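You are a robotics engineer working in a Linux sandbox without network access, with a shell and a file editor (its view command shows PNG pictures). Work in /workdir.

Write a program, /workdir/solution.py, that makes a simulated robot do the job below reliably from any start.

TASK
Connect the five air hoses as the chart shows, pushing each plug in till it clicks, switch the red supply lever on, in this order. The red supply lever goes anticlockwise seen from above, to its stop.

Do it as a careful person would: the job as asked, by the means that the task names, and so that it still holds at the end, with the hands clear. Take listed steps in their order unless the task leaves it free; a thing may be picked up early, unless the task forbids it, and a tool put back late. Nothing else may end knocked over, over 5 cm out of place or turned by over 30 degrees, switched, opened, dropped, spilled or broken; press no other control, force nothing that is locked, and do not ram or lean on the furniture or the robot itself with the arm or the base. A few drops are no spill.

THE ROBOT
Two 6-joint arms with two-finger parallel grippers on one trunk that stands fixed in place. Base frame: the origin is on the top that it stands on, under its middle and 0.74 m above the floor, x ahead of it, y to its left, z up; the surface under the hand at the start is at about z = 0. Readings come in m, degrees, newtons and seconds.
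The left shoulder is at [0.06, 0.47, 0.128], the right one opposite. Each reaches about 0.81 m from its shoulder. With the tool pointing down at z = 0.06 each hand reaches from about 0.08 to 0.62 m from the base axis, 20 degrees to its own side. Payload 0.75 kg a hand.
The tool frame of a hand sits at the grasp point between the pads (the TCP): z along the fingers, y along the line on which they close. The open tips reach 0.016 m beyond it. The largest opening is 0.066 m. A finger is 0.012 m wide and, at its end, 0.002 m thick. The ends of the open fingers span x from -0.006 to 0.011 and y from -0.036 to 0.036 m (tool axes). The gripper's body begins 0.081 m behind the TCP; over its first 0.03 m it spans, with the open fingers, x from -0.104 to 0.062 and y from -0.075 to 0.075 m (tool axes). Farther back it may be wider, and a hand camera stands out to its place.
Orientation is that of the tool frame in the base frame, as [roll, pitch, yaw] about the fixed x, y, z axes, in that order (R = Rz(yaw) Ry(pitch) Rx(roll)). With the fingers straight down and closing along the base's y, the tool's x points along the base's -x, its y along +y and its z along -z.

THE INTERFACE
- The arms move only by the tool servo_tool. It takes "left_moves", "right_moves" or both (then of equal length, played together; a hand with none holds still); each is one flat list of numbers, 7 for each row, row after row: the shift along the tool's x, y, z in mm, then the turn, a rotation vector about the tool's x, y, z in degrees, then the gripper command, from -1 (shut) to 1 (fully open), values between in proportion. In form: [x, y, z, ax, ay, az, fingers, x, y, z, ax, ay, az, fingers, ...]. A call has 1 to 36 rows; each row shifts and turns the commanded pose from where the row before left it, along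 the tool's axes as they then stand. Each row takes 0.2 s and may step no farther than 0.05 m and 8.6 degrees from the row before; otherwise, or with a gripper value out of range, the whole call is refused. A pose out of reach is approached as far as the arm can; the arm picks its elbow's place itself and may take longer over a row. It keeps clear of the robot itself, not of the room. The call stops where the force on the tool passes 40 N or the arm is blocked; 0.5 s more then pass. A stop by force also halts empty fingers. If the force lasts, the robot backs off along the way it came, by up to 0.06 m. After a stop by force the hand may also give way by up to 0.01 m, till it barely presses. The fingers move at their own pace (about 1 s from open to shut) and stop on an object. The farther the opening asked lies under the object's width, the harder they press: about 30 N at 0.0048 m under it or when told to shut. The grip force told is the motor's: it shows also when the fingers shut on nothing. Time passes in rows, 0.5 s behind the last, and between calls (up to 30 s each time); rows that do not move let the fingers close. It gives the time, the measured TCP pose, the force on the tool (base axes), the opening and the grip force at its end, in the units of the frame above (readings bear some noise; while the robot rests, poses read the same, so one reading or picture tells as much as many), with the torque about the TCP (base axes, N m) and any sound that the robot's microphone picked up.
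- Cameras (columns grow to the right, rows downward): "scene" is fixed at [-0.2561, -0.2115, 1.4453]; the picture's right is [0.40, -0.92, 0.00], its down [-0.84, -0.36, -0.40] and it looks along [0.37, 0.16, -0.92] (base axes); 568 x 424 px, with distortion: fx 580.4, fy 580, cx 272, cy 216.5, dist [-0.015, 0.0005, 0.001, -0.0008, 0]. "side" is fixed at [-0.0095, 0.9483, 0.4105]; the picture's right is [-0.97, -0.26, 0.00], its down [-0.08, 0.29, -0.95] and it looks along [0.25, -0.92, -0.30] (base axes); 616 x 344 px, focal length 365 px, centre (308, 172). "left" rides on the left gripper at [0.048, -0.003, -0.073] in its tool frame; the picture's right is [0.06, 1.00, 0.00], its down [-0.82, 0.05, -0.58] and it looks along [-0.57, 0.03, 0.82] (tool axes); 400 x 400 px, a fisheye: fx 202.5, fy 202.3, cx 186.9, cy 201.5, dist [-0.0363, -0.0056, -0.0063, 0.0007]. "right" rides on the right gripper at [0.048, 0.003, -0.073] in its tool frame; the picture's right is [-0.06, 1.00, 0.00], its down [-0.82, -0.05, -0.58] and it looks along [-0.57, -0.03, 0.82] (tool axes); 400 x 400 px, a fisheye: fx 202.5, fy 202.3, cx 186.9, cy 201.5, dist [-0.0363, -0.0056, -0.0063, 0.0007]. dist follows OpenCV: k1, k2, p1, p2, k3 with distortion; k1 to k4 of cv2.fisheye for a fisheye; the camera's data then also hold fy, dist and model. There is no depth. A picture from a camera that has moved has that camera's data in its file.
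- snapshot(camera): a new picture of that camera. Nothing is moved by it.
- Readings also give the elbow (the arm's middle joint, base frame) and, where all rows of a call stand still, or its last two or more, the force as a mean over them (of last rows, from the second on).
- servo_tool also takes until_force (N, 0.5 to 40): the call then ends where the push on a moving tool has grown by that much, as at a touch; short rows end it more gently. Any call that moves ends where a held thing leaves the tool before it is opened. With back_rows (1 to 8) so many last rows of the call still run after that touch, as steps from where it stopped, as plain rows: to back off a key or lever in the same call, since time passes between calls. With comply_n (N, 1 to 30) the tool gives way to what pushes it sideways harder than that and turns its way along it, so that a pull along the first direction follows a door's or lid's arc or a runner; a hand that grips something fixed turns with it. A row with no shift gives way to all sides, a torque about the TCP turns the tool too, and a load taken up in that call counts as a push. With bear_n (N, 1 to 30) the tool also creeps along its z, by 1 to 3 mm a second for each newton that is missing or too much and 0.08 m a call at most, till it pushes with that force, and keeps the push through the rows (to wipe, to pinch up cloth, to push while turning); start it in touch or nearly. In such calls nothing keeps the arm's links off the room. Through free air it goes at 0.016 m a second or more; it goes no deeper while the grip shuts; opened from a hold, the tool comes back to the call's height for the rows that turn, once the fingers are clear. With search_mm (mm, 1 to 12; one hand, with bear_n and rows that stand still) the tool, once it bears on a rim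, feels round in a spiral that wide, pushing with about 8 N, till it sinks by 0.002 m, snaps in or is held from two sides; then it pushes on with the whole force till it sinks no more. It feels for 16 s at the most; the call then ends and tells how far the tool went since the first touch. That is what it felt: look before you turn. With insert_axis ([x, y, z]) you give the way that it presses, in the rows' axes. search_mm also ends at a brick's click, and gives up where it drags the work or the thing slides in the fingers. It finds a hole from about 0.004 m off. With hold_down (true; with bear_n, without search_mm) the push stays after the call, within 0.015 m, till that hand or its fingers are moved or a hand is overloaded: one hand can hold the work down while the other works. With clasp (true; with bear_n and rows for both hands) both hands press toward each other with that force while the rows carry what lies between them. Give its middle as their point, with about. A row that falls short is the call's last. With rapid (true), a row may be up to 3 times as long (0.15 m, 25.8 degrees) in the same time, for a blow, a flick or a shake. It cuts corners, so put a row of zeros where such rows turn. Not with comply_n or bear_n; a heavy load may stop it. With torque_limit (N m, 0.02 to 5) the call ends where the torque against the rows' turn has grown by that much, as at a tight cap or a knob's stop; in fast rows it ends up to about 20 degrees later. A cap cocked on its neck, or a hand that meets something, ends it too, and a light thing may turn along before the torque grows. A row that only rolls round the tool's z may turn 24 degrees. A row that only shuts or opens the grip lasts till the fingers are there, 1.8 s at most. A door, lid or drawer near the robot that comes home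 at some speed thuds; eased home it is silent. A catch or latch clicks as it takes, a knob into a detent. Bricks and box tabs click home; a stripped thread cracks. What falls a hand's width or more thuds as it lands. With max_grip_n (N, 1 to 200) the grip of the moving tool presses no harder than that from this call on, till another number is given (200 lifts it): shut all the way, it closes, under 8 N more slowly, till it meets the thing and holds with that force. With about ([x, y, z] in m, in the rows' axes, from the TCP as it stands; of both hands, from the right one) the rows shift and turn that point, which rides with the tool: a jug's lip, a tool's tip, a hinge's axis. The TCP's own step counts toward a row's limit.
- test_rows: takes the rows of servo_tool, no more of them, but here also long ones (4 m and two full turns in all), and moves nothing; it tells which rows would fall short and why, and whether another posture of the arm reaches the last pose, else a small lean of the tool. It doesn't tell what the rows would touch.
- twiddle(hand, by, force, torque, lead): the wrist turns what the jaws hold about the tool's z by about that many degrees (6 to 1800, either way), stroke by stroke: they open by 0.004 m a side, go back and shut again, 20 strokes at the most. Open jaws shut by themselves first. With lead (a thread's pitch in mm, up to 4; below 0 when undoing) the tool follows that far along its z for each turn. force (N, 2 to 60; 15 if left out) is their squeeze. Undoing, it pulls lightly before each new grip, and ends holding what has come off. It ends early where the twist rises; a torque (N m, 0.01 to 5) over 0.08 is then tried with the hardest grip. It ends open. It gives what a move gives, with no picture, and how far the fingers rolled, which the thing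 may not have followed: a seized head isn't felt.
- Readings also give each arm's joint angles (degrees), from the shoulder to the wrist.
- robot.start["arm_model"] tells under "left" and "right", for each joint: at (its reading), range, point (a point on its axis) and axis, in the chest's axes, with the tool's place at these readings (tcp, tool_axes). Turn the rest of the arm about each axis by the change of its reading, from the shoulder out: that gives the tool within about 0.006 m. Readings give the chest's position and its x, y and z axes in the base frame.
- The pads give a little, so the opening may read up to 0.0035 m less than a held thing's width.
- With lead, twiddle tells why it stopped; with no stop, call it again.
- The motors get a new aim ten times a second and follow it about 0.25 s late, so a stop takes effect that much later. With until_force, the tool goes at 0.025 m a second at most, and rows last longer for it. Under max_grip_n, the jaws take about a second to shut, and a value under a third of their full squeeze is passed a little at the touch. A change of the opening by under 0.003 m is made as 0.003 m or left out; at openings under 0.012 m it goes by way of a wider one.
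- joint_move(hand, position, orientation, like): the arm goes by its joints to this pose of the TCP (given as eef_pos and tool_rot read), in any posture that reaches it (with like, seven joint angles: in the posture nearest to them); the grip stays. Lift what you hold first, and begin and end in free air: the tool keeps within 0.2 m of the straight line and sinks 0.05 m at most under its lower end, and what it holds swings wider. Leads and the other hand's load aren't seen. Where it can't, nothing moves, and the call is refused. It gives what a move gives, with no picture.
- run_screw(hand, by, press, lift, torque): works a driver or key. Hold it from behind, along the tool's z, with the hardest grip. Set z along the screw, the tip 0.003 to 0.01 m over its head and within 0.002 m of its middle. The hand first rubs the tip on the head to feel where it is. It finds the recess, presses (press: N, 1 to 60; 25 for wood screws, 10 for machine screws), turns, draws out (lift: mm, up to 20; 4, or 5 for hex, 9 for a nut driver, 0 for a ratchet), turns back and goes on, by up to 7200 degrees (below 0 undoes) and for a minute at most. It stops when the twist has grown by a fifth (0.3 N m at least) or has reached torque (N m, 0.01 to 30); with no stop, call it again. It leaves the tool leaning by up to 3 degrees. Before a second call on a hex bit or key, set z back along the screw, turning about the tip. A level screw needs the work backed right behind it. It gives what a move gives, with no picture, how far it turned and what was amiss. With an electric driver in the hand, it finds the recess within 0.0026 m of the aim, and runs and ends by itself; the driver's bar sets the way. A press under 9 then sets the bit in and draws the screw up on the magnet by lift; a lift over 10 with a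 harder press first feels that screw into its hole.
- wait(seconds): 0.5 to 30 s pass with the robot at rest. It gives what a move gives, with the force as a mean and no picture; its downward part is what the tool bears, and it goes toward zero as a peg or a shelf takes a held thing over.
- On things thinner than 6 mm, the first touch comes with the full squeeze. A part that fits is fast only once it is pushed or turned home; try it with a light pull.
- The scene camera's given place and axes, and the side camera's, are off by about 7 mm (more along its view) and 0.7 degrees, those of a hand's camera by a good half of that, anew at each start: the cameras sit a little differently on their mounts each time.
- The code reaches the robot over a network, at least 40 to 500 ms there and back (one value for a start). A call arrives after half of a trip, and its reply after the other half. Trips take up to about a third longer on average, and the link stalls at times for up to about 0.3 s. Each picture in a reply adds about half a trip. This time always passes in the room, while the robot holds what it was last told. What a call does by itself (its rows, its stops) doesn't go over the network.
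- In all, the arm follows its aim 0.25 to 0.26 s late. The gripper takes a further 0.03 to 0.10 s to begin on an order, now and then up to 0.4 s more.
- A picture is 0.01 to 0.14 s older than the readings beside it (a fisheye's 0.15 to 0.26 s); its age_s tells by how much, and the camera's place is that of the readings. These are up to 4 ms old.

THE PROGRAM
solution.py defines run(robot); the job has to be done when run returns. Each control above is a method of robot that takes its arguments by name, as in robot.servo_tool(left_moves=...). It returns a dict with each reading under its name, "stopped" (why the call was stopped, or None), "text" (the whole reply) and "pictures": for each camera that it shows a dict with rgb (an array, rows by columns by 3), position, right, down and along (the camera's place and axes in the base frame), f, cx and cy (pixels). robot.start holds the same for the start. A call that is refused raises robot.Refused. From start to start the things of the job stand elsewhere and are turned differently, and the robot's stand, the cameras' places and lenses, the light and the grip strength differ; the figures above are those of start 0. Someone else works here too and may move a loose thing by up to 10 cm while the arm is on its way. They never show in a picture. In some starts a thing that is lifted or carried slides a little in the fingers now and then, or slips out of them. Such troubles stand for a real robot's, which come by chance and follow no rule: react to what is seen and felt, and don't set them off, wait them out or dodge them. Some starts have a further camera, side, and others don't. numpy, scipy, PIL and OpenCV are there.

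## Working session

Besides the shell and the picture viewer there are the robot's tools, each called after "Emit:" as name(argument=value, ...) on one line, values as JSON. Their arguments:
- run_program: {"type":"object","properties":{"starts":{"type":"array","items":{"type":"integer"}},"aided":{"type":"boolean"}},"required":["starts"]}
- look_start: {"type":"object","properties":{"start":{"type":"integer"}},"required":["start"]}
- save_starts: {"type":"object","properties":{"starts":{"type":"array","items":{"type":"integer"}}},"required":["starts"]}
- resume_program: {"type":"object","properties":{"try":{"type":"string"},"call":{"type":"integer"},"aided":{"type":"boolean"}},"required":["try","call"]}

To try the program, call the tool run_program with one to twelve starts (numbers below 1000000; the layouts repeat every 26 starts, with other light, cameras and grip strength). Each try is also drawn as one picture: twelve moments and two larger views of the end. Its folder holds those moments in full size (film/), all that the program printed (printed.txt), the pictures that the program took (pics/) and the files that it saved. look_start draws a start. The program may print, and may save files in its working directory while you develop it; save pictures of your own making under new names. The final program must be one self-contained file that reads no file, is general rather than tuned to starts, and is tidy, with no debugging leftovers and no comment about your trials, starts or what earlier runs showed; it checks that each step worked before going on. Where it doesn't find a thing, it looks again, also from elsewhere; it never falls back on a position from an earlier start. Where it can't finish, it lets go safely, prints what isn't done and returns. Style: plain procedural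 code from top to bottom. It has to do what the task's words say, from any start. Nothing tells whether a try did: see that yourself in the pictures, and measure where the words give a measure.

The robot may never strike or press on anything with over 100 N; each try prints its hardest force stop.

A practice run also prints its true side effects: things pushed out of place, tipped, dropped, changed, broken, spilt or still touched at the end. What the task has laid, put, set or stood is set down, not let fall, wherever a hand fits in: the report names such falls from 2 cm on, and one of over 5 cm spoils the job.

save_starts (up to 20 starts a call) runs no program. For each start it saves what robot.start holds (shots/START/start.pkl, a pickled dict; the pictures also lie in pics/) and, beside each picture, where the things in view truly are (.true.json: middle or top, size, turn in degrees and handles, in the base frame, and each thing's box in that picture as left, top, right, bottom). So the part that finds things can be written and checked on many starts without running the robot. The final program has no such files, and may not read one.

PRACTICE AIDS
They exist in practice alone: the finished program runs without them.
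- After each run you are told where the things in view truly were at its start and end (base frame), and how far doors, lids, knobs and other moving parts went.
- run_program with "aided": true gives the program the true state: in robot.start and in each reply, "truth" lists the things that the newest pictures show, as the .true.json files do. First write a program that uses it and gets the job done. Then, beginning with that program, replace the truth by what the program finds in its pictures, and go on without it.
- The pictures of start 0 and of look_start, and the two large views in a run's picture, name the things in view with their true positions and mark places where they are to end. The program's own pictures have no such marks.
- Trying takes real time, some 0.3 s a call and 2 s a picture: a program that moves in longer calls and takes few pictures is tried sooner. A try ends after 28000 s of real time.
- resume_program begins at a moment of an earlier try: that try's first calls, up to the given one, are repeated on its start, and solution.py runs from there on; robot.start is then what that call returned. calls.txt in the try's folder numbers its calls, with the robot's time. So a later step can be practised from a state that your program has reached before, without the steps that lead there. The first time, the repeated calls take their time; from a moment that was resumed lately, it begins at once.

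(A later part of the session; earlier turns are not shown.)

```bash
cd /workdir; cp final_030.py solution.py; cat src/10_head.py src/30_calib.py
```

```text
"""Connect five air hoses as the chart shows, then switch the supply lever on.

Each hand first calibrates its joints and its camera on the ports, the plugs and its own
fingertips. Then, plug by plug: look, pick the plug from above, bring its stem onto the port's
axis by the hand camera, and push straight until it clicks. The lever comes last.
Lengths are in metres and angles in degrees; poses are true ones in the base frame.
"""
from itertools import permutations, product
from types import SimpleNamespace as Record

import cv2
import numpy as np
from scipy.ndimage import map_coordinates
from scipy.optimize import least_squares, minimize
from scipy.spatial.transform import Rotation

HANDS = ('left', 'right')
SIDE = {'left': 1, 'right': -1}

# Hue and saturation of the coloured hoses against the grey bench.
TINTS = {'green': (135, 0.53), 'blue': (218, 0.68), 'yellow': (45, 0.75), 'red': (1, 0.69)}
COLOURS = ('green', 'blue', 'yellow', 'red', 'black')

# The rail, measured from the point under the lever's pivot: x away from the robot, y to its left.
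PORT_NAMES = ('START 2', 'START 1', 'SUPPLY P1', 'SUPPLY P2', 'MAIN 14', 'MAIN 1', 'MAIN 4', 'MAIN 2',
              'CYLINDER A', 'CYLINDER B')
PORT_X, PORT_Z = -0.052, 0.045
PORT_Y = (0.1400, 0.0950, 0.0255, -0.0240, -0.0945, -0.1405, -0.1865, -0.2325, -0.3060, -0.4205)
PORT_DEPTH = 0.0156
MAIN_VALVE = ((-0.042, -0.256, 0.016), (0.018, -0.072, 0.074))
RAIL_BOXES = (((-0.047, -0.545, 0.0), (0.030, 0.230, 0.015)),
              ((-0.042, -0.490, 0.0), (0.020, 0.165, 0.075)),
              ((-0.052, -0.431, 0.035), (-0.040, 0.150, 0.055)),
              ((-0.010, -0.046, 0.070), (0.010, 0.010, 0.099)),
              ((-0.020, 0.103, 0.070), (0.010, 0.133, 0.085)))
LEVER_Z, LEVER_LENGTH = 0.091, 0.044
CHART_FOOT_X, CHART_SLOPE = 0.075, 58

# A plug, along its axis from the middle of its hexagonal body.
BODY_HALF, BODY_RADIUS, LYING_Z = 0.0125, 0.009, 0.008
STEM_TIP, STEM_RADIUS, COLLAR_END, COLLAR_RADIUS = 0.0281, 0.0029, -0.0205, 0.0043
HOSE_LENGTH, HANGING_LENGTH, BEND_RADIUS = 0.31, 0.18, 0.03
LINE_LENGTH, LINKS, EXTRA_MOVE = 0.35, 10, 5.0

# The room, and the heights at which the hands move.
WALL_Y, LANE_X = -0.572, PORT_X - 0.20
TIP_GAP, CARRY_Z, HOVER_Z, OVER_LOOPS_Z, CRUISE_Z = 0.002, 0.058, 0.075, 0.078, 0.15
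LOOKOUT_PITCH = -18
BENCH_CORNER, LITTER_STEP = np.array([-0.1, -0.7]), 0.003
UP = np.array([0.0, 0.0, 1.0])

# The hand, in the tool frame.
FULL_OPENING, FINGER_TIP_Z = 0.066, 0.016
FINGER_CORNERS = np.array([[0.009, -0.033, 0.016], [0.009, 0.033, 0.016]])
FINGER_ENDS = np.array([[x, y, FINGER_TIP_Z] for x in (-0.004, 0.009) for y in (-0.0102, 0.0102)])
GRIP_X, UNSURE_ANGLES = 0.002, ((-1.5, -3.5), (1.5, 2.0))
JOINTS = [0, 1, 3, 4, 5, 6]
JOINT_STIFFNESS = np.array([70.0, 300.0, 330.0, 78.0, 130.0, 10.0])
UPPER_ARM, FOREARM, ELBOW_OFFSET, WRIST_TO_TCP = 0.306, 0.3, 11.2, 0.2
MAX_STRETCH, MAX_WRIST_TURN, MAX_WRIST_BEND = 0.578, 169, 121
HAND_CORE = np.array([[0, -0.04, -0.085], [0, 0.04, -0.085], [0.01, 0, -0.116], [0, 0, -0.017]])
BASE_CLEARANCE, STEADY_TORQUE = 0.152, 9.2


class Unfinished(Exception):
    """The job cannot be carried on."""


# ---------------------------------------------------------------- geometry

def unit(v):
    return v / np.linalg.norm(v, axis=-1, keepdims=True)


def wrapped(angle):
    return (angle + 180) % 360 - 180


def heading(yaw):
    return np.array([np.cos(np.radians(yaw)), np.sin(np.radians(yaw)), 0.0])


def bearing(v):
    return np.degrees(np.arctan2(v[1], v[0]))


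def turn(vector):
    """Rotation matrix of a rotation vector given in radians."""
    return cv2.Rodrigues(np.asarray(vector, float))[0]


def turn_vector(matrix):
    return Rotation.from_matrix(matrix).as_rotvec()


def attitude(yaw, lean=0.0, pitch=0.0):
    """Axes whose x has this heading, rolled about x by lean and raised by pitch."""
    yaw, lean, pitch = np.radians([yaw, lean, pitch])
    return turn([0, 0, yaw]) @ turn([lean, 0, 0]) @ turn([0, -pitch, 0])


def tool_axes(angles):
    """The tool pointing down, its camera looking along the heading."""
    return attitude(*angles) * [-1, 1, -1]


def tool_angles(axes, near):
    """The angles of a tool with these axes, the heading within half a turn of that of near."""
    yaw, lean, pitch = Rotation.from_matrix(axes * [-1, 1, -1]).as_euler('ZXY', degrees=True)
    return np.array([near[0] + wrapped(yaw - near[0]), lean, -pitch])


def from_rail(rail, points):
    return np.asarray(points) @ attitude(rail[2]).T + [rail[0], rail[1], 0]


def to_rail(rail, points):
    return (np.asarray(points) - [rail[0], rail[1], 0]) @ attitude(rail[2])


def port_place(rail, port):
    return from_rail(rail, [PORT_X, PORT_Y[port], PORT_Z])


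def corners(box):
    return np.array([[box[i][0], box[j][1], box[k][2]] for i in (0, 1) for j in (0, 1) for k in (0, 1)])


def ring(x, radius, count=12, phase=0.0):
    """Points of a circle round the x axis."""
    a = np.radians(phase) + np.arange(count) * 2 * np.pi / count
    return np.c_[np.full(count, x), radius * np.cos(a), radius * np.sin(a)]


# ---------------------------------------------------------------- cameras

def camera_axes(cam):
    return np.array([cam['right'], cam['down'], cam['along']])


def project(cam, points):
    local = (np.asarray(points, float) - cam['position']) @ camera_axes(cam).T
    x, y, z = local[..., 0], local[..., 1], local[..., 2]
    k, r = cam.get('dist', np.zeros(5)), np.hypot(x, y) + 1e-12
    if cam.get('model') == 'fisheye':
        t = np.arctan2(r, z)
        s = t * np.polyval([k[3], k[2], k[1], k[0], 1], t * t) / r
    else:
        t = r / np.maximum(z, 1e-3)
        s = t * np.polyval([k[4], k[1], k[0], 1], t * t) / r
    return np.stack([cam['f'] * x * s + cam['cx'], cam.get('fy', cam['f']) * y * s + cam['cy']], -1)


def pixels_per_metre(cam, point):
    return cam['f'] / np.linalg.norm(point - cam['position'])


def sample(cam, image, points):
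    """The image's values where a grid of points is seen."""
    uv = project(cam, points).astype(np.float32)
    return cv2.remap(image, uv[..., 0], uv[..., 1], cv2.INTER_LINEAR)


def outline(cam, points):
    """Convex outline of these points in the picture."""
    uv = project(cam, points)
    return uv[cv2.convexHull(uv.astype(np.float32), returnPoints=False)[:, 0]]


def outside(polygon, pixels):
    """How far the pixels lie outside a convex outline; negative inside."""
    along = unit(np.roll(polygon, -1, 0) - polygon + 1e-9)
    normals = np.c_[along[:, 1], -along[:, 0]]
    return (pixels @ normals.T - (polygon * normals).sum(1)).max(-1)


# ---------------------------------------------------------------- the arms

def forward(arm, q):
    """Place, axes and Jacobian of the tool at these joint angles (radians)."""
    axes, shift, joint_points, joint_axes = np.eye(3), np.zeros(3), [], []
    for axis, point, change in zip(arm.joint_axes, arm.joint_points, q - arm.model_q):
        joint_points.append(axes @ point + shift)
        joint_axes.append(axes @ axis)
        step = turn(axis * change)
        shift = axes @ (point - step @ point) + shift
        axes = axes @ step
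    place = axes @ arm.model_place + shift
    jacobian = np.hstack([np.cross(joint_axes, place - np.array(joint_points)), joint_axes]).T
    return place, axes @ arm.model_axes, jacobian


def inverse(arm, place, axes, q):
    for _ in range(12):
        at, now, jacobian = forward(arm, q)
        error = np.r_[place - at, turn_vector(axes @ now.T)]
        if np.abs(error).max() < 2e-5:
            break
        step = np.linalg.solve(jacobian.T @ jacobian + 1e-5 * np.eye(6), jacobian.T @ error)
        q = q + step / max(1.0, np.abs(step).max() / 0.5)
    return q


def elbow_rise(wrist):
    """How far the line from the shoulder to the elbow tilts from upright toward the wrist, in radians."""
    stretch = np.linalg.norm(wrist)
    folded = (UPPER_ARM ** 2 + stretch ** 2 - FOREARM ** 2) / (2 * UPPER_ARM * stretch)
    return np.arccos(wrist[2] / stretch) - np.arccos(min(folded, 1.0))


def cramped(arm, place, axes):
    """Whether the hand would come too near the arm's base, or the folded arm lean back against the wall."""
    wrist = place - WRIST_TO_TCP * axes[:, 2] - arm.shoulder
    outward, core = heading(bearing(wrist)), place + HAND_CORE @ axes.T - arm.shoulder
    upper_arm = (UPPER_ARM * np.sin(elbow_rise(wrist) - np.radians(ELBOW_OFFSET)) - 0.02) * outward[1]
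    return (min(np.hypot(*wrist[:2]) + 0.015, np.hypot(core[:, 0], core[:, 1]).min()) < BASE_CLEARANCE
            or arm.shoulder[1] + upper_arm - 0.025 * abs(outward[0]) < WALL_Y)


def reach_left(arm, place, angles):
    """How much farther the arm could stretch at this pose; below zero where it cannot get there."""
    axes = tool_axes(angles)
    wrist = place - WRIST_TO_TCP * axes[:, 2] - arm.shoulder
    azimuth, rise = bearing(wrist), elbow_rise(wrist)
    forearm = unit(wrist - UPPER_ARM * (np.sin(rise) * heading(azimuth) + np.cos(rise) * UP)) @ axes
    roll = angles[0] - azimuth + wrapped(bearing(forearm * [-1, -1, 1]) - angles[0] + azimuth)
    if (abs(roll) > MAX_WRIST_TURN or np.degrees(np.arccos(forearm[2])) > MAX_WRIST_BEND or abs(azimuth) > 140
            or cramped(arm, place, axes)):
        return -1.0
    return MAX_STRETCH - np.linalg.norm(wrist)


def within_reach(arm, place, angles):
    """The place, shifted toward the shoulder or away from it as far as the arm needs."""
    axes = tool_axes(angles)
    wrist = place - WRIST_TO_TCP * axes[:, 2] - arm.shoulder
    outward = heading(bearing(wrist))
    place = place + min(np.sqrt((MAX_STRETCH - 0.005) ** 2 - wrist[2] ** 2) - np.hypot(*wrist[:2]), 0) * outward
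    shifted = (place + shift * outward for shift in np.arange(0, 0.25, 0.005))
    return next((at for at in shifted if not cramped(arm, at, axes)), place)


def read_pose(reply, hand):
    axes = Rotation.from_euler('xyz', reply[hand + '_tool_rot'], degrees=True).as_matrix()
    return np.array(reply[hand + '_eef_pos']), axes


def take_readings(job, reply):
    job.reply = reply
    for arm in job.arms.values():
        rough = np.radians(reply[arm.hand + '_joint angles'])[JOINTS]
        arm.q = inverse(arm, *read_pose(reply, arm.hand), rough)
        arm.force = np.array(reply[arm.hand + '_ft_force'])  #dev
        arm.width = reply[arm.hand + '_gripper_width']


def make_arm(start, hand):
    """errors: joint offsets, then the camera's shift and turn on its mount."""
    model, chest, cam = start['arm_model'][hand], np.array(start['chest position']), start['pictures'][hand]
    place, axes = read_pose(start, hand)
    model_axes = Rotation.from_matrix(np.array(model['tool_axes']).T).as_matrix()
    mount_axes = Rotation.from_matrix(camera_axes(cam) @ axes).as_matrix()
    return Record(hand=hand, side=SIDE[hand], model_q=np.radians(model['at'])[JOINTS],
                  joint_axes=unit(np.array(model['axis'])[JOINTS]),
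                  joint_points=np.array(model['point'])[JOINTS] + chest,
                  shoulder=np.array(model['point'][1]) + chest,
                  model_place=np.array(model['tcp']) + chest, model_axes=model_axes,
                  mount_place=axes.T @ (cam['position'] - place), mount_axes=mount_axes,
                  errors=np.zeros(12), command=(place, axes), place=place, angles=np.zeros(3),
                  opening=FULL_OPENING, fingers=None, corner_pixels=None, adrift=False, doubts=0)


def tool_pose(arm):
    """Where the tool truly is, by the last readings."""
    return forward(arm, arm.q + arm.errors[:6])[:2]


def placed_camera(arm, cam, place, axes, errors):
    """The hand's camera as it truly stands on a tool with this pose."""
    right, down, along = turn(errors[9:]) @ arm.mount_axes @ axes.T
    position = place + axes @ (arm.mount_place + errors[6:9] @ arm.mount_axes)
    return dict(cam, position=position, right=right, down=down, along=along, tool=(place, axes))


def true_camera(arm, cam, errors=None):
    errors = arm.errors if errors is None else errors
    return placed_camera(arm, cam, *forward(arm, cam['q'] + errors[:6])[:2], errors)


def snapshot(job, arm):
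    cam = dict(job.robot.snapshot(camera=arm.hand)['pictures'][arm.hand], hand=arm.hand)
    axes = Rotation.from_matrix(camera_axes(cam).T @ arm.mount_axes).as_matrix()
    cam['q'] = inverse(arm, cam['position'] - axes @ arm.mount_place, axes, arm.q)
    cam['image'] = balanced(cam['rgb'])
    cam['soft'] = cv2.GaussianBlur(np.sqrt(cam['image']), (0, 0), 0.8)
    return true_camera(arm, cam)


def play(job, arm, poses, **options):
    """Run the hand through these commanded poses, one row each. Tells whether it got through."""
    grip = float(np.clip(2 * arm.opening / FULL_OPENING - 1, -1, 1))
    for first in range(0, len(poses), 36):
        rows = []
        for place, axes in poses[first:first + 36]:
            rows += [*(arm.command[1].T @ (place - arm.command[0]) * 1000),
                     *np.degrees(turn_vector(arm.command[1].T @ axes)), grip]
            arm.command = (place, axes)
        rows = [round(float(value), 4) for value in rows]
        take_readings(job, job.robot.servo_tool(**{arm.hand + '_moves': rows}, **options))
        job.heard += str(job.reply.get('heard', ''))
        job.popped |= 'pop' in str(job.reply.get('heard', ''))
        if job.reply['stopped'] or 'out of reach' in job.reply['text']:
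            print('   STOPPED', arm.hand, job.reply['time'], (job.reply['stopped'] or 'short ' + job.reply['text'].split('can: ')[1])[:100])  #dev
            arm.command, arm.adrift = read_pose(job.reply, arm.hand), True
            arm.place, arm.angles = tool_pose(arm)[0], tool_angles(tool_pose(arm)[1], arm.angles)
            return False
    return True


def steps_between(start, end, step, degrees=8.0):
    """Commanded poses from one (excluded) to another, none farther than a row may go."""
    vector = turn_vector(end[1] @ start[1].T)
    count = int(np.ceil(max(np.linalg.norm(end[0] - start[0]) / step,
                            np.degrees(np.linalg.norm(vector)) / degrees, 1e-6)))
    return [(start[0] + (end[0] - start[0]) * t, turn(vector * t) @ start[1])
            for t in np.arange(1, count + 1) / count]


def move(job, arm, *legs, rest=0, **options):
    """Take the tool along legs of (place, angles, metres a row), then keep still for rest rows."""
    poses, q = [arm.command], arm.q + arm.errors[:6]
    for place, angles, step in legs:
        place, angles = np.array(place, float), np.array(angles, float)
        count = int(np.ceil(max(np.linalg.norm(place - arm.place) / step,
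                                np.linalg.norm(angles - arm.angles) / 7.5, 1e-6)))
        for t in np.arange(1, count + 1) / count:
            at, axes = arm.place + (place - arm.place) * t, tool_axes(arm.angles + (angles - arm.angles) * t)
            q = inverse(arm, at, axes, q)
            true, read = forward(arm, q), forward(arm, q - arm.errors[:6])
            poses += steps_between(poses[-1], (at + read[0] - true[0], read[1] @ true[1].T @ axes), 0.049, 8.5)
        arm.place, arm.angles = place, angles
    return play(job, arm, poses[1:] + poses[-1:] * rest, **options)


def set_fingers(job, arm, opening):
    arm.opening = opening
    play(job, arm, [arm.command])


def regain_command(job, arm):
    """Rows are relative, and a stop leaves their origin unknown: in free air, set it anew."""
    place, axes = arm.command
    try:
        take_readings(job, job.robot.joint_move(
            hand=arm.hand, position=place.tolist(), like=list(job.reply[arm.hand + '_joint angles']),
            orientation=Rotation.from_matrix(axes).as_euler('xyz', degrees=True).tolist()))
        arm.adrift = bool(job.reply['stopped'])
    except job.robot.Refused as refusal:
        print('The', arm.hand, 'arm could not be set anew:', refusal)


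# ---------------------------------------------------------------- calibration

ERROR_SPREAD = np.r_[np.radians([0.8, 0.7, 0.7, 2.0, 2.0, 2.5]), 0.004, 0.004, 0.006, np.radians([0.5] * 3)]
LENS_KEYS = ('hand', 'q', 'model', 'f', 'fy', 'cx', 'cy', 'dist')


def calibrate(job):
    """Adjust both arms' errors, the rail's pose and the places of lying plugs to all sightings."""
    arms = [job.arms[hand] for hand in HANDS]
    guess = np.r_[arms[0].errors, arms[1].errors, job.rail, np.ravel([place[:2] for place in job.marks])]
    expected = np.r_[np.zeros(24), guess[24:]]
    spread = np.r_[ERROR_SPREAD, ERROR_SPREAD, 0.03, 0.03, 4.0, np.full(len(guess) - 27, 0.03)]
    ports = [[PORT_X, y, PORT_Z] for y in PORT_Y]
    known = {}

    def misfit(numbers):
        marks = numbers[27:].reshape(-1, 2)
        places = np.vstack([from_rail(numbers[24:27], ports), np.c_[marks, np.full(len(marks), LYING_Z)]])
        parts = []
        for arm, errors in zip(arms, numbers[:24].reshape(2, 12)):
            views = [view for view in job.views if view.cam['hand'] == arm.hand]
            key = (arm.hand, errors.tobytes())
            if key not in known:
                known[key] = [true_camera(arm, view.cam, errors) for view in views]
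            for view, cam in zip(views, known[key]):
                parts.append((project(cam, places[view.marks]) - view.pixels) / view.blur)
            if arm.corner_pixels and views:
                on_tool = placed_camera(arm, views[0].cam, np.zeros(3), np.eye(3), errors)
                parts.append((project(on_tool, FINGER_CORNERS) - arm.corner_pixels) / 0.5)
        pixels = np.concatenate([part.ravel() for part in parts])
        return np.r_[pixels / (1 + (pixels / 2.5) ** 2) ** 0.3, (numbers - expected) / spread]

    numbers = least_squares(misfit, guess, x_scale=spread, max_nfev=25, ftol=1e-4).x
    arms[0].errors, arms[1].errors, job.rail = numbers[:12], numbers[12:24], numbers[24:27]
    job.marks = [np.r_[xy, LYING_Z] for xy in numbers[27:].reshape(-1, 2)]


def add_view(job, cam, marks, pixels, blur):
    """Note where landmarks were seen: the ports come first in their numbering, then job.marks."""
    if len(marks):
        cam = {key: value for key, value in cam.items() if key in LENS_KEYS}
        job.views.append(Record(cam=cam, marks=list(marks), pixels=np.array(pixels), blur=blur))


def sight_ports(job, cam):
    """Note the bores that a picture shows between the fingers."""
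    ports, pixels = [], []
    for port in range(len(PORT_Y)):
        place = port_place(job.rail, port)
        if port not in job.seated and abs(unit(place - cam['position']) @ cam['right']) < 0.5:
            for _, pixel, score in find_bores(cam, job.rail, place, 0.016, 0.016)[:1]:
                if score > 0.68:
                    ports.append(port)
                    pixels.append(pixel)
    add_view(job, cam, ports, pixels, 0.5)
    return len(ports)


def sight_valve_end(job, cam, ports):
    """Tell two neighbouring ports by this: only one of them sits on the blue block."""
    middle = (port_place(job.rail, ports[0]) + port_place(job.rail, ports[1])) / 2
    bores = [bore for bore in find_bores(cam, job.rail, middle, 0.1, 0.035) if bore[2] > 0.68]
    bores.sort(key=lambda bore: -to_rail(job.rail, bore[0])[1])
    blue = colour_maps(cam['image'], 3)['blue']
    beside = np.array([[[0.01, y, z] for y in (-0.014, 0.014) for z in (-0.008, 0.0)]]) @ attitude(job.rail[2]).T
    on_blue = [sample(cam, blue, bore[0] + beside).mean() > 0.4 for bore in bores]
    wanted = [MAIN_VALVE[0][1] < PORT_Y[port] < MAIN_VALVE[1][1] for port in ports]
    for i in range(len(bores) - 1):
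        gap = np.linalg.norm(bores[i][0] - bores[i + 1][0]) / (PORT_Y[ports[0]] - PORT_Y[ports[1]])
        if on_blue[i:i + 2] == wanted and 0.7 < gap < 1.4:
            add_view(job, cam, ports, [bores[i][1], bores[i + 1][1]], 0.5)
            return True
    return False


def look_from(job, arm, place, yaw=0.0, pitch=0.0):
    """Go there over the top of everything with open fingers and take a picture."""
    arm.opening, angles = FULL_OPENING, (yaw, 0, pitch)
    legs = [(place, angles, 0.045)]
    if min(arm.place[2], place[2]) < 0.13 and np.linalg.norm((arm.place - place)[:2]) > 0.16:
        legs = [([*arm.place[:2], max(arm.place[2], 0.15)], arm.angles, 0.045),
                ([*place[:2], max(place[2], 0.15)], angles, 0.045)] + legs
    move(job, arm, *legs, rest=2)
    return snapshot(job, arm)


def lookout(arm):
    """Where a hand waits out of the other's way and sees its half of the bench."""
    return np.array([0.27, 0.28 * arm.side, 0.28])


def get_bearings(job):
    """Find the rail roughly and read the chart, from as many places as it takes."""
    for arm in job.arms.values():
        move(job, arm, ([0.27, 0.31 * arm.side, 0.33], (0, 0, 0), 0.045))
    cams = [dict(job.robot.snapshot(camera='scene')['pictures']['scene'])]
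    cams[0]['image'] = balanced(cams[0]['rgb'])
    views = [((0.3, 0.08, 0.28), 25), ((0.33, 0.05, 0.33), 50), ((0.34, 0.0, 0.27), 60), ((0.27, 0.08, 0.25), 35),
             ((0.36, 0.08, 0.36), 45), ((0.33, 0.0, 0.3), 55), ((0.3, 0.05, 0.2), 65)]
    while True:
        if job.rail is None:
            job.rail = find_main_valve(cams[-1])
        if job.rail is not None:
            job.wiring = next(filter(None, (read_chart(cam, job.rail) for cam in cams)), None)
        if job.wiring or not views:
            break
        arm, (place, pitch) = job.arms['left'], views.pop(0)
        cams.append(look_from(job, arm, within_reach(arm, np.array(place), (0, 0, pitch)), 0, pitch))
    if not job.wiring:
        reason = 'the valve rail was not found' if job.rail is None else 'the chart could not be read'
        raise Unfinished('all hoses and the supply lever, as ' + reason)
    print('The chart says:', ', '.join('%s %s to %s' % (colour, PORT_NAMES[first], PORT_NAMES[second])
                                       for colour, (first, second) in job.wiring.items()))


def survey(job):
    """Calibrate each hand along its part of the rail, then on the plugs seen from several sides."""
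    pictures = []
    for arm, ends, others in ((job.arms['left'], (3, 4), (0, 2, 5)), (job.arms['right'], (7, 8), (9, 6))):
        def before(y, back, height):
            place = from_rail(job.rail, [PORT_X - back, y, height])
            return within_reach(arm, place, (0, 0, 0))

        middle, cams = (PORT_Y[ends[0]] + PORT_Y[ends[1]]) / 2, []
        for aside, back in ((0, 0.09), (0.03, 0.11), (-0.03, 0.11), (0, 0.07), (0.06, 0.09), (-0.06, 0.09)):
            cams.append(look_from(job, arm, before(middle + aside, back, 0.085), job.rail[2]))
            if sight_valve_end(job, cams[-1], ends):
                break
        else:
            raise Unfinished('all hoses and the supply lever, as the ports were not found')
        calibrate(job)
        stops = [(PORT_Y[port], 0.06, 0.07, 0) for port in others[::-1]]
        stops += [(PORT_Y[others[0]] - 0.05 * arm.side, 0.14, 0.13, -25), (middle, 0.14, 0.13, 25)]
        for y, back, height, yaw in stops:
            cams.append(look_from(job, arm, before(y, back, height), job.rail[2] + yaw * arm.side))
            if sight_ports(job, cams[-1]):
                calibrate(job)
        for x, y, yaw in ((0.2, 0.06, 100), (0.2, 0.1, -10), (0.26, 0.27, -100)):
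            cams.append(look_from(job, arm, np.array([x, y * arm.side, 0.2]), yaw * arm.side))
        cams.append(look_from(job, arm, lookout(arm), 0, LOOKOUT_PITCH))
        learn_fingers(arm, cams)
        calibrate(job)
        pictures += cams
    colours = []
    for cam in pictures:
        cam = true_camera(job.arms[cam['hand']], cam)
        plugs = [plug for plug in find_plugs(job, cam) if plug.plain]
        marks = []
        for plug in plugs:
            near = [i for i, place in enumerate(job.marks)
                    if colours[i] == plug.colour and np.linalg.norm(place - plug.place) < 0.03]
            if not near:
                colours.append(plug.colour)
                job.marks.append(plug.place)
            marks.append(len(PORT_Y) + (near[0] if near else len(colours) - 1))
        add_view(job, cam, marks, [plug.pixel for plug in plugs], 0.7)
    calibrate(job)
```

```bash
cd /workdir; cat src/50_act.py
```

```text
# ---------------------------------------------------------------- looking for the plugs

def travel(job, arm, place, angles):
    """Go there over the top of everything, and round the arm's own base."""
    place, angles = np.array(place, float), np.array(angles, float)
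    legs = []
    if np.linalg.norm((place - arm.place)[:2]) > 0.04 or np.abs(angles - arm.angles).max() > 25:
        start, end = (within_reach(arm, np.r_[at[:2], max(at[2], CRUISE_Z)], held)
                      for at, held in ((arm.place, arm.angles), (place, angles)))
        legs += [(np.r_[arm.place[:2], max(arm.place[2], CARRY_Z)], arm.angles, 0.03), (start, arm.angles, 0.045)]
        near, far = (np.hypot(*(at - arm.shoulder)[:2]) for at in (start, end))
        first, last = (bearing(at - arm.shoulder) for at in (start, end))
        for t, turned in ((0.25, 0.12), (0.5, 0.5), (0.75, 0.88), (1.0, 1.0)):
            at = arm.shoulder + (near + (far - near) * t) * heading(first + (last - first) * t)
            at = np.array([min(at[0], max(start[0], end[0], 0.3)), at[1], start[2] + (end[2] - start[2]) * t])
            now = arm.angles + (angles - arm.angles) * turned + [(last - first) * (t - turned), 0, 0]
            legs.append((within_reach(arm, at, now), now, 0.045))
    return move(job, arm, *legs, (place, angles, 0.03), rest=2)


def park(job, arm):
    """Take the empty hand to its lookout."""
    arm.opening = FULL_OPENING
    for _ in range(3):
        if np.linalg.norm(arm.place - lookout(arm)) > 0.001 or arm.adrift:
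            travel(job, arm, lookout(arm), (0, 0, LOOKOUT_PITCH))
            regain_command(job, arm)


def other_arm(job, arm):
    return job.arms['right' if arm.hand == 'left' else 'left']


def note_plugs(job, cam):
    """Add what a picture shows to what is known of the loose plugs and of the litter of hoses."""
    for plug in find_plugs(job, cam, [colour for colour in COLOURS if free_ports(job, colour)]):
        for colour, place in job.phantoms:
            if colour == plug.colour and np.linalg.norm(place - plug.place) < 0.02:
                plug.doubt, plug.sharpness = plug.doubt + 0.5, plug.sharpness / 3
        job.sightings.append(plug)
    job.litter = np.maximum(job.litter, sample(cam, cam['things'], bench_grid(0.004, LITTER_STEP)))
    job.plugs = []
    for plug in sorted(job.sightings, key=lambda plug: -plug.sharpness):
        alike = sum(other.colour == plug.colour for other in job.plugs)
        if alike < len(free_ports(job, plug.colour)) and all(
                np.linalg.norm(plug.place - other.place) > (0.028 if other.colour == plug.colour else 0.01)
                for other in job.plugs):
            job.plugs.append(plug)
            plug.hose = max((other.hose for other in job.sightings if other.colour == plug.colour
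                             and np.linalg.norm(other.place - plug.place) < 0.015), key=len)


def litter_at(job, points):
    cells = (points - flat(BENCH_CORNER)) / LITTER_STEP
    return map_coordinates(cv2.blur(job.litter, (15, 15)), [cells.real, cells.imag], order=1)


def traced_from(cams, end):
    """Where a hose lies on the bench, followed from one end but counted from the other."""
    trace = max((trace_hose(cam, end) for cam in cams), key=len)
    return [Record(**dict(vars(point), length=HOSE_LENGTH - point.length, yaw=point.yaw + 180))
            for point in trace[::-1] if point.place[2] < 0.015]


def follow_hoses(job, cams):
    """Where a plug or its hose has not been seen well, follow the hose from its other end."""
    for colour in COLOURS:
        sure = [plug for plug in job.plugs if plug.colour == colour and plug.doubt < 1]
        known = anchor_of(job, colour) or next(iter(sure), None)
        if len(sure) == len(free_ports(job, colour)):
            for plug in [plug for plug in sure if len(plug.hose) < 15]:
                reached = max([point.length for point in plug.hose] + [0])
                plug.hose += [point for point in traced_from(cams, other_end(job, plug)) if point.length > reached]
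        elif known and (hose := traced_from(cams, known)) and hose[0].length < 0.19:
            place = hose[0].place + (hose[0].length - COLLAR_END) * heading(hose[0].yaw)
            guess = Record(colour=colour, place=np.r_[place[:2], LYING_Z], yaw=wrapped(hose[0].yaw), hose=hose,
                           doubt=1, hidden=True)
            job.plugs = [plug for plug in job.plugs if plug.colour != colour] + sure + [guess]


def look_round(job, last):
    """Find the loose plugs, from as many places as it takes. last is the arm that is still out over the bench."""
    job.sightings, job.litter, cams = [], np.zeros(bench_grid(0, LITTER_STEP).shape[:2]), []
    views = [(last, (0.2, 0.08, 0.22), -20), (last, None, 0), (other_arm(job, last), None, 0)]
    extra = [((0.2, 0.08, 0.22), 70), ((0.29, 0.3, 0.2), 90), ((0.12, 0.17, 0.17), -100), ((0.27, 0.12, 0.17), -90),
             ((0.3, 0.42, 0.2), 0)]
    views += [(arm, place, yaw) for place, yaw in extra for arm in (other_arm(job, last), last)]
    for count, (arm, place, yaw) in enumerate(views):
        found = sum(plug.doubt < (0.5 if count < 7 else 1) for plug in job.plugs)
        if count >= 3 and found + len(job.seated) == len(PORT_Y):
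            break
        if place is None:
            park(job, arm)
        else:
            park(job, other_arm(job, arm))
            arm.opening, angles = FULL_OPENING, (yaw * arm.side, 0, LOOKOUT_PITCH)
            place = np.array(place) * [1, arm.side, 1]
            place[0] = min(place[0], job.rail[0] - 0.1)
            travel(job, arm, within_reach(arm, place, angles), angles)
        cams.append(snapshot(job, arm))
        note_plugs(job, cams[-1])
    follow_hoses(job, cams)
    job.riders = set()
    note_lines(job)
    print('  look', count, ' '.join('%s(%.2f,%.2f,%d)%s' % (p.colour[:3], *p.place[:2], p.yaw, '?' * bool(p.doubt >= 0.5) + 'H' * p.hidden) for p in job.plugs), job.riders or '')  #dev


def look_closer(job, grasp):
    """The plug as seen from just above it, following it if it has been moved; None if it is gone."""
    arm, plug = grasp.arm, grasp.plug
    park(job, other_arm(job, arm))
    arm.opening = FULL_OPENING
    for height in (HOVER_Z, 0.17):
        place = np.r_[grasp.place[:2], height]
        if room_for_hand(job, place, grasp.angles, FULL_OPENING) < 0.012:
            place[2] = max(place[2], 0.125)
        travel(job, arm, within_reach(arm, place, grasp.angles), grasp.angles)
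        mates = [other.place for other in job.plugs if other.colour == plug.colour and other is not plug]
        seen = [other for other in find_plugs(job, snapshot(job, arm), [plug.colour])
                if np.linalg.norm(other.place - plug.place) < (0.03 if height == HOVER_Z else 0.13)
                and all(np.linalg.norm(other.place - place) > 0.02 for place in mates)]
        if seen:
            closest = min(seen, key=lambda other: np.linalg.norm(other.place - plug.place))
            closest.close = arm if np.linalg.norm(closest.place - plug.place) < 0.03 else None
            return closest
    return None


def best_move(job, focus):
    """The cheapest move, its plug checked from close by; None where there is nothing to be done."""
    moves, unplanned, latest = [], job.plugs, None
    for patience in range(8):
        moves += [move for plug in unplanned for move in moves_for(job, plug, focus)]
        if not any(not focus or move.plug.colour in focus and move.cost < 45 for move in moves):
            break
        checked = [move.plug is latest and (latest.close is move.grasp.arm or bool(latest.close) and patience > 3)
                   for move in moves]
        first = np.argmin([move.cost - (move.plug is latest) - patience * seen for move, seen in zip(moves, checked)])
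        best, plug, riders = moves[first], moves[first].plug, job.riders
        if best.kind == 'tug' or checked[first]:
            return best
        latest = look_closer(job, best.grasp)
        if latest:
            job.plugs = [other for other in job.plugs if other is not plug] + [latest]
        else:
            job.phantoms.append((plug.colour, plug.place))
            plug.hidden = True
        note_lines(job)
        print('  closer', plug.colour, plug.place[:2].round(3), 'cost %.1f' % best.cost, '->', latest and (latest.place[:2].round(3), round(latest.yaw)), job.riders - riders or '')  #dev
        unplanned = [latest or plug] if job.riders == riders else job.plugs
        moves = [move for move in moves if move.plug is not plug and job.riders == riders]
    return None


def next_move(job):
    """Hoses tangle least when each is finished before the next is begun."""
    begun = list({plug.colour for plug in job.plugs if len(free_ports(job, plug.colour)) == 1})
    return begun and best_move(job, begun) or best_move(job, [])


# ---------------------------------------------------------------- picking, carrying and laying down

def lowest_tip(arm):
    place, axes = tool_pose(arm)
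    ends = FINGER_ENDS + np.sign(FINGER_ENDS) * [0, max(arm.width / 2 - BODY_RADIUS, 0), 0]
    return (place + ends @ axes.T)[:, 2].min()


def way_down(angles):
    """The fingers go down along their own lean."""
    return tool_axes(angles)[:, 2] * [1, 1, 0] * (abs(angles[1]) > 5) - UP


def descend(job, arm, place, angles):
    """Lower the hand to a place at the bench in steps, each making up for how far it trailed the last."""
    lead = np.zeros(3)
    for height, step in ((0.028, 0.015), (0.007, 0.009), (0.0, 0.004)):
        goal = place - way_down(angles) * height
        if not move(job, arm, (goal + lead, angles, step), rest=1, until_force=25):
            return False
        error = goal - tool_pose(arm)[0]
        lead += np.clip(error, -0.008, 0.008) if height > 0.01 else np.clip(error, -0.002, 0.002)
    if error[2] < -0.0015:
        return move(job, arm, (goal + lead, angles, 0.004), rest=1, until_force=25)
    return True


def rise(job, arm):
    place = arm.place - way_down(arm.angles) * max(CARRY_Z - arm.place[2], 0.02)
    return move(job, arm, (place, arm.angles, 0.015), rest=1)


def holding(arm):
    return 0.0125 < arm.width < 0.0215


def pick(job, grasp):
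    """Take the plug from the bench and lift it. Gives what is known of it in the fingers, or None."""
    arm, angles = grasp.arm, grasp.angles
    arm.opening = grasp.opening
    if not travel(job, arm, grasp.place - way_down(angles) * 0.05, angles):
        return None
    reached = descend(job, arm, grasp.place, angles)
    print('   down', mm(tool_pose(arm)[0] - grasp.place), 'gap', mm(lowest_tip(arm)), arm.force, end=' ')  #dev
    if reached and lowest_tip(arm) < 0.0075:
        set_fingers(job, arm, 0.0)
        print('width', mm(arm.width), end=' ')  #dev
        if not holding(arm):
            set_fingers(job, arm, grasp.opening)
    place, axes = tool_pose(arm)
    depth = (axes.T @ (grasp.plug.place - place))[2]
    backed = arm.place - 0.025 * heading(grasp.plug.yaw) + 0.01 * UP
    if grasp.plug.overhung and arm.opening == 0 and fits_at(job, arm, backed, angles):
        print('back', end=' ')  #dev
        move(job, arm, (backed, angles, 0.008))
    rise(job, arm)
    print('lifted', mm(arm.width))  #dev
    if arm.opening == 0 and holding(arm):
        return Record(arm=arm, colour=grasp.plug.colour, grasp=grasp, caught=False, clicked=False,
                      stem_first=grasp.plug.plain, numbers=np.array([GRIP_X, 0, depth, 0, angles[2], 0]))
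    return None


def hose_needed(job, anchor, place, yaw):
    """The length of hose from a seated plug to a plug with this pose."""
    chord = (place + COLLAR_END * heading(yaw) - anchor.place - COLLAR_END * heading(anchor.yaw))[:2]
    bends = np.radians(np.abs([wrapped(bearing(chord) - job.rail[2] - 180), wrapped(bearing(chord) - yaw)]))
    return np.linalg.norm(chord) + BEND_RADIUS * (bends - np.sin(bends)).sum()


def carry(job, held, place, angles):
    """Carry the plug there, out round the front of the hoses that hang from the rail. If it catches, go back."""
    arm, anchor = held.arm, anchor_of(job, held.colour)

    def clear_of_loops(at):
        height = CARRY_Z + (OVER_LOOPS_Z - CARRY_Z) * near_loops(job, flat(at), 0.04)
        return np.r_[at[:2], height]

    legs = [(clear_of_loops(arm.place), arm.angles, 0.025)]
    start, end = to_rail(job.rail, arm.place), to_rail(job.rail, place)
    for t in np.linspace(0, 1, 8)[1:-1]:
        x, y, _ = start + (end - start) * [t, min(max(t - 0.1, 0) / 0.7, 1), 0]
        now = arm.angles + (angles - arm.angles) * t
        if abs(end[1] - start[1]) > 0.06:
            loops = any(job.seated[port].colour != held.colour for port in job.seated if abs(PORT_Y[port] - y) < 0.12)
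            x = min(x, LANE_X + (0.01 if loops else 0.04)) if t < 0.8 else x
        for x in sorted(np.arange(x - 0.1, PORT_X - 0.05, 0.01), key=lambda other: abs(other - x)):
            at = clear_of_loops(from_rail(job.rail, [x, y, 0]))
            yaw = now[0] + 180 * held.grasp.reversed
            if (reach_left(arm, at, now) > 0 and room_for_hand(job, at, now, 0.02) > 0.015
                    and (anchor is None or hose_needed(job, anchor, at, yaw) < HOSE_LENGTH - 0.005)):
                legs.append((at, now, 0.025))
                break
    snagged = any(colour == held.colour for colour, _ in job.snags)
    options = dict(until_force=40 if snagged else 30) if snagged or near_loops(job, flat(legs[0][0]), 0.02) > 0 else {}
    held.caught = not move(job, arm, *legs, (clear_of_loops(place), angles, 0.02), rest=2, **options)
    if held.caught:
        nearest = np.argmin([np.linalg.norm(leg[0] - arm.place) for leg in legs])
        move(job, arm, *legs[nearest::-1], rest=2)
    return holding(arm) and not held.caught


def let_go(job, arm):
    set_fingers(job, arm, 0.028)
    rise(job, arm)


def lay_down(job, held, spots):
    """Set the plug down on the first of these spots that the arm can reach, else where it was taken."""
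    arm = held.arm
    ways = ((spot.place, laying_angles(job, held.grasp, spot)) for spot in spots)
    place, angles = next((way for way in ways if way[1] is not None), (held.grasp.plug.place, held.grasp.angles))
    place = grip_place(place, angles)
    above = place - way_down(angles) * (CARRY_Z - place[2])
    if holding(arm) and (held.caught or not carry(job, held, above, angles)):
        place, angles = arm.place + way_down(arm.angles) * (arm.place[2] - place[2]), arm.angles
    if holding(arm):
        descend(job, arm, place, angles)
    let_go(job, arm)


def pinch_hose(job, grasp, place):
    """Shut the fingers on a hose, going lower where they have passed over it. Tells whether they hold it."""
    arm, angles = grasp.arm, grasp.angles
    for lower in (0.0015, 0.0032):
        arm.opening = grasp.opening
        if travel(job, arm, place - way_down(angles) * 0.05, angles) and descend(job, arm, place - lower * UP, angles):
            set_fingers(job, arm, 0.0)
            print('   pinch', mm(arm.width), mm(lowest_tip(arm)), arm.force)  #dev
            if 0.0005 < arm.width < 0.007:
                return True
        let_go(job, arm)
    return False


def tug(job, grasp, pull):
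    """Pinch a hose and draw it along just above the bench. Tells whether that worked."""
    arm, angles = grasp.arm, grasp.angles
    above, arm.opening = grasp.place - way_down(angles) * 0.05, FULL_OPENING
    if room_for_hand(job, above, angles, FULL_OPENING) < 0.012:
        above = within_reach(arm, np.r_[grasp.place[:2], 0.125], angles)
    travel(job, arm, above, angles)
    offset = hose_offset(job, snapshot(job, arm), grasp.plug)
    print('   hose', None if offset is None else mm(offset), hose_offset.note)  #dev
    if (offset is None or room_for_hand(job, grasp.place + offset, angles, grasp.opening) < 0.002
            or not pinch_hose(job, grasp, grasp.place + offset)):
        return False
    legs = [(arm.place + share * pull + height * UP, angles, 0.01)
            for share, height in ((0.05, 0.02), (0.2, 0.032), (0.85, 0.032), (1, 0.008))]
    drawn = move(job, arm, *legs, rest=1, until_force=30)
    let_go(job, arm)
    return drawn


# ---------------------------------------------------------------- seating a plug

def seating_angles(job, held, port):
    """The tool's angles that put the held plug along the port, or None where the hand cannot stand so."""
    yaw, pitch = job.rail[2] - held.numbers[3], held.numbers[4]
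    for spare in (0.02, 0.012, 0.003):
        lean = seating_lean(job, held.arm, port, pitch, spare)
        if lean is not None and -16 < pitch < 32:
            return np.array([yaw, lean, pitch])
    return None


def find_mouth(job, cam, port):
    """The middle of the port's mouth, corrected across the line of sight by the picture."""
    expected = port_place(job.rail, port)
    for place, _, _ in find_bores(cam, job.rail, expected, 0.007, 0.007)[:1]:
        sight = unit(place - cam['position'])
        return cam['position'] + sight * (sight @ (expected - cam['position']))
    return None


def likely_offset(misses):
    """Where to aim, from the mouth as it is seen, given where the stem has already met the port's face."""
    spots = plane_grid(np.zeros(3), [0, 1, 0], [0, 0, 1], (-0.004, 0.0041), (-0.004, 0.0041), 0.0005).reshape(-1, 3)
    odds = 1 / (1 + (spots[:, 1] / 0.0017) ** 2 + (spots[:, 2] / 0.0024) ** 2) ** 3
    for miss in misses:
        odds *= 1 - 0.9 * np.exp(-(np.linalg.norm((spots - miss)[:, 1:], axis=1) / 0.0014) ** 4)
    return spots[((np.linalg.norm(spots[:, None] - spots, axis=2) < 0.0012) @ odds).argmax()]


def pushing_pose(job, held, depth, force, tilt):
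    """Where to send the tool so that the stem's tip stands at this depth in the port and pushes with this force.

    The joints are springs, so they are commanded as far beyond as the force bends them.
    """
    arm, axis, axes = held.arm, heading(job.rail[2]), tool_axes(held.angles + [0, 0, tilt])
    tip = axes @ tip_in_tool(held)
    q = inverse(arm, held.aim + depth * axis - tip + held.lead, axes, arm.q)
    torques = forward(arm, q)[2].T @ np.r_[force * axis, np.cross(tip, force * axis)]
    place, axes, _ = forward(arm, q + torques / JOINT_STIFFNESS)
    return place, tool_angles(axes, held.angles)


def steer(job, held, depth, thrusts=((0, 0),), step=0.045):
    """Send the stem's tip to this depth, with these pairs of force and tilt in turn.

    Leaves in held.tip where it has got to: its depth, and how far it is left of the aim and above it.
    Before the port the hand makes up for how far it trails; in the bore it follows the plug instead.
    """
    arm, rail_axes = held.arm, attitude(job.rail[2])
    through = move(job, arm, *[(*pushing_pose(job, held, depth, *thrust), step) for thrust in thrusts], rest=1)
    held.tip = (stem_tip(held) - held.aim) @ rail_axes
    error, in_free_air = np.clip(held.tip - [depth, 0, 0], -0.004, 0.004), depth < -0.002 or not holding(arm)
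    if in_free_air or held.tip[0] < 0.003:
        held.lead = held.lead - rail_axes @ (error * [0.5 * in_free_air, 0.5, 0.5])
    else:
        held.aim = held.aim + rail_axes @ (error * [0, 0.3, 0.3])
    print('   press %.1f %d' % (depth * 1000, max(thrusts)[0] + 0.0), mm(held.tip), mm(held.lead), held.arm.force, mm(held.arm.width), 'SNAP' * ('snap' in job.heard), 'ROCK' * (len(thrusts) > 4))  #dev
    return through and holding(arm)


def line_up(job, held):
    """Bring the stem onto the port's axis a little before it, coming from behind as it will go on."""
    return all(steer(job, held, depth, step=0.006) for depth in (-0.04, -0.032, -0.026, -0.022, -0.019))


def creep_up(job, held):
    """Close in on the port's face in short steps, and once more if the stem arrives off the axis."""
    for again in range(3):
        if again and not steer(job, held, -0.022, step=0.006):
            return False
        if not all(steer(job, held, depth) for depth in np.arange(-0.0155, -0.002, 0.0025)):
            return False
        if np.linalg.norm(held.tip[1:]) < 0.001:
            break
    return True


def feel_in(job, held):
    """Push the stem in, harder only as long as it gives way. Tells whether it is in the bore."""
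    for depth, force, reached in ((-0.0005, 0, -1), (0.002, 0, -1), (0.004, 2, -1), (0.005, 4, 0.0015),
                                  (0.006, 8, 0.003), (0.008, 13, 0.0055)):
        if not steer(job, held, depth, [(force, 0)]) or held.tip[0] < reached:
            return False
    return True


def push_home(job, held):
    """Push in short thrusts, each harder than the last, until the plug clicks. Ends with the force eased off."""
    steady = min(23, STEADY_TORQUE / lever_arm(job, held.arm, held.port))
    rocking = [(steady, tilt) for tilt in (0, 1.5, 3, 1.5, 0, -1.5, -3, -1.5, 0)]
    for thrusts in ([(18, 0)] * 2, [(23, 0)] * 2, rocking, [(28, 0)] * 2, [(32, 0)] * 2):
        if 'snap' not in job.heard and holding(held.arm) and 0.004 < held.tip[0] < PORT_DEPTH + 0.004:
            steer(job, held, min(held.tip[0] + 0.003, PORT_DEPTH), thrusts + [(13, 0)])
    if 'snap' in job.heard:
        held.clicked = True
        steer(job, held, held.tip[0] + 0.002, [(16, 0)])
    steer(job, held, held.tip[0] - 0.002, step=0.02)


def withdraw(job, held):
    """Draw out a plug that will not click, as a hose may be caught before it. Tells whether it has come out.

    Where that has not helped twice, the plug is left in, to be taken afresh.
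    """
    if job.misses.count((held.arm.hand, held.port)) > 1 or not holding(held.arm):
        return False
    print('   WITHDRAW')  #dev
    return steer(job, held, -0.01, step=0.004) and steer(job, held, -0.04, step=0.01)


def seat(job, held, port):
    """Put the held plug into the port. Tells whether it went in; held.clicked tells whether it is home."""
    arm, mouth, misses = held.arm, port_place(job.rail, port), []
    held.port, held.aim, held.lead = port, mouth, np.array([0.002, 0.0, 0.002])
    held.angles, job.heard = seating_angles(job, held, port), ''
    if held.angles is None or not carry(job, held, mouth - 0.08 * heading(job.rail[2]), held.angles):
        return False
    for _ in range(7):
        if not line_up(job, held):
            break
        cam = snapshot(job, arm)
        seen = see_held_plug(arm, cam, held)
        print('   held', seen, held.note, mm(held.numbers[:3]), held.numbers[3:].round(1), check_truth(job, held))  #dev
        angles = seating_angles(job, held, port)
        if not seen or angles is None:
            break
        change, held.angles = np.abs(angles - held.angles).max(), angles
        if change > 6:
            continue
        found = find_mouth(job, cam, port)
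        print('   mouth', None if found is None else mm(found - port_place(job.rail, port)), mm(likely_offset(misses)))  #dev
        mouth = mouth if found is None else found
        held.aim = mouth + attitude(job.rail[2]) @ likely_offset(misses)
        if not creep_up(job, held):
            break
        if not feel_in(job, held):
            misses.append((stem_tip(held) - mouth) @ attitude(job.rail[2]))
            continue
        push_home(job, held)
        if held.clicked or held.tip[0] > 0.008:
            return held.clicked or not withdraw(job, held)
    move(job, arm, (tool_pose(arm)[0] - 0.04 * heading(job.rail[2]), held.angles, 0.01), rest=1)
    return False


# ---------------------------------------------------------------- checking a connection

def inspect(job, held):
    """How far this plug stands out of its port, seen from just above it; None where the port is empty."""
    arm, angles = held.arm, (job.rail[2], 0, 0)
    park(job, other_arm(job, arm))
    arm.opening = FULL_OPENING
    for aside in (0.0, 0.025, -0.025):
        place = from_rail(job.rail, [PORT_X, PORT_Y[held.port] + aside, 0.115])
        travel(job, arm, within_reach(arm, place, angles), angles)
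        out = standing_out(job, snapshot(job, arm), held.port)
        print('   inspect', held.port, None if out is None else mm(out), standing_out.note)  #dev
        if out is not None:
            return out
    return None


def push_again(job, held, out):
    """Take a plug afresh that stands out of its port by so much, and push it home. Tells whether one was there."""
    arm, depth, there = held.arm, max(PORT_DEPTH - out, 0.005), True
    held.numbers = np.array([GRIP_X - 0.002, 0, 0.008, 0, 10, 0])
    held.angles, job.heard = seating_angles(job, held, held.port), ''
    place = held.aim + (depth - 0.016) * heading(job.rail[2]) - tool_axes(held.angles) @ tip_in_tool(held)
    if arm.adrift:
        regain_command(job, arm)
    arm.opening = 0.028
    if travel(job, arm, place + 0.05 * UP, held.angles) and descend(job, arm, place, held.angles):
        for short in (0.012, 0.009, 0.006, 0.003, 0.0):
            steer(job, held, depth - short)
        set_fingers(job, arm, 0.0)
        print('   again', mm(arm.width))  #dev
        there = holding(arm)
        if there and steer(job, held, depth + 0.002, [(8, 0)]):
            push_home(job, held)
    let_go(job, arm)
    return there


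def secure(job, port):
    """See that the plug in this port is home, pushing it again where it is not. Strike it off where it has come out."""
    held = job.seated[port]
    out = inspect(job, held)
    for allowed in (0.0014, 0.0022, 0.0022):
        if out is not None and (out > allowed or not held.clicked):
            there = push_again(job, held, out) or held.clicked and out < 0.003
            out = inspect(job, held) if there else None
    if out is None:
        print('The', job.seated.pop(port).colour, 'hose has come out of', PORT_NAMES[port])
    return out is not None and out < (0.003 if held.clicked else 0.0015)


# ---------------------------------------------------------------- making a move

def firmly_held(held):
    return abs(held.numbers[0] - GRIP_X) < 0.007 and held.numbers[2] < 0.0175


def make_move(job, move):
    """Pick the plug and seat it, or bring it to where it can be taken better."""
    grasp, arm, plug = move.grasp, move.grasp.arm, move.plug
    failure = (plug.colour, grasp.plug.place, grasp.angles)
    print('%.0f' % job.reply['time'], arm.hand, plug.colour, plug.place[:2].round(3), grasp.angles.round(), grasp.opening, 'grasp %.1f cost %.1f' % (grasp.cost, move.cost), '->', PORT_NAMES[move.port] if move.kind == 'seat' else (move.spot.place[:2].round(3), round(move.spot.yaw)) if move.kind == 'shift' else ('TUG', grasp.place[:2].round(3), move.pull[:2].round(2)), 'PINNED' * bool(pinned_length(job, plug)))  #dev
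    park(job, other_arm(job, arm))
    if move.kind != 'seat':
        job.shifts.append(plug.colour)
    if move.kind == 'tug':
        if not tug(job, grasp, move.pull):
            job.failures.append(failure)
        return
    held = pick(job, grasp)
    if held is None:
        job.failures.append(failure)
        let_go(job, arm)
    elif move.kind == 'shift':
        lay_down(job, held, [move.spot])
    elif not see_held_plug(arm, snapshot(job, arm), held):
        print('   not seen', held.note)  #dev
        job.failures.append(failure)
        lay_down(job, held, [])
    elif (firmly_held(held) or len(job.misses) > 3) and seat(job, held, move.port):
        let_go(job, arm)
        held.grasp, job.seated[move.port] = None, held
        if held.clicked or secure(job, move.port):
            print('The', plug.colour, 'hose has clicked into', PORT_NAMES[move.port])
    else:
        print('   NOT SEATED', mm(held.numbers[:3]))  #dev
        job.misses.append((arm.hand, move.port))
        lay_down(job, held, resting_places(job, plug, [plug.colour]))
    if held and held.caught:
        job.snags.append((plug.colour, plug.place))
```

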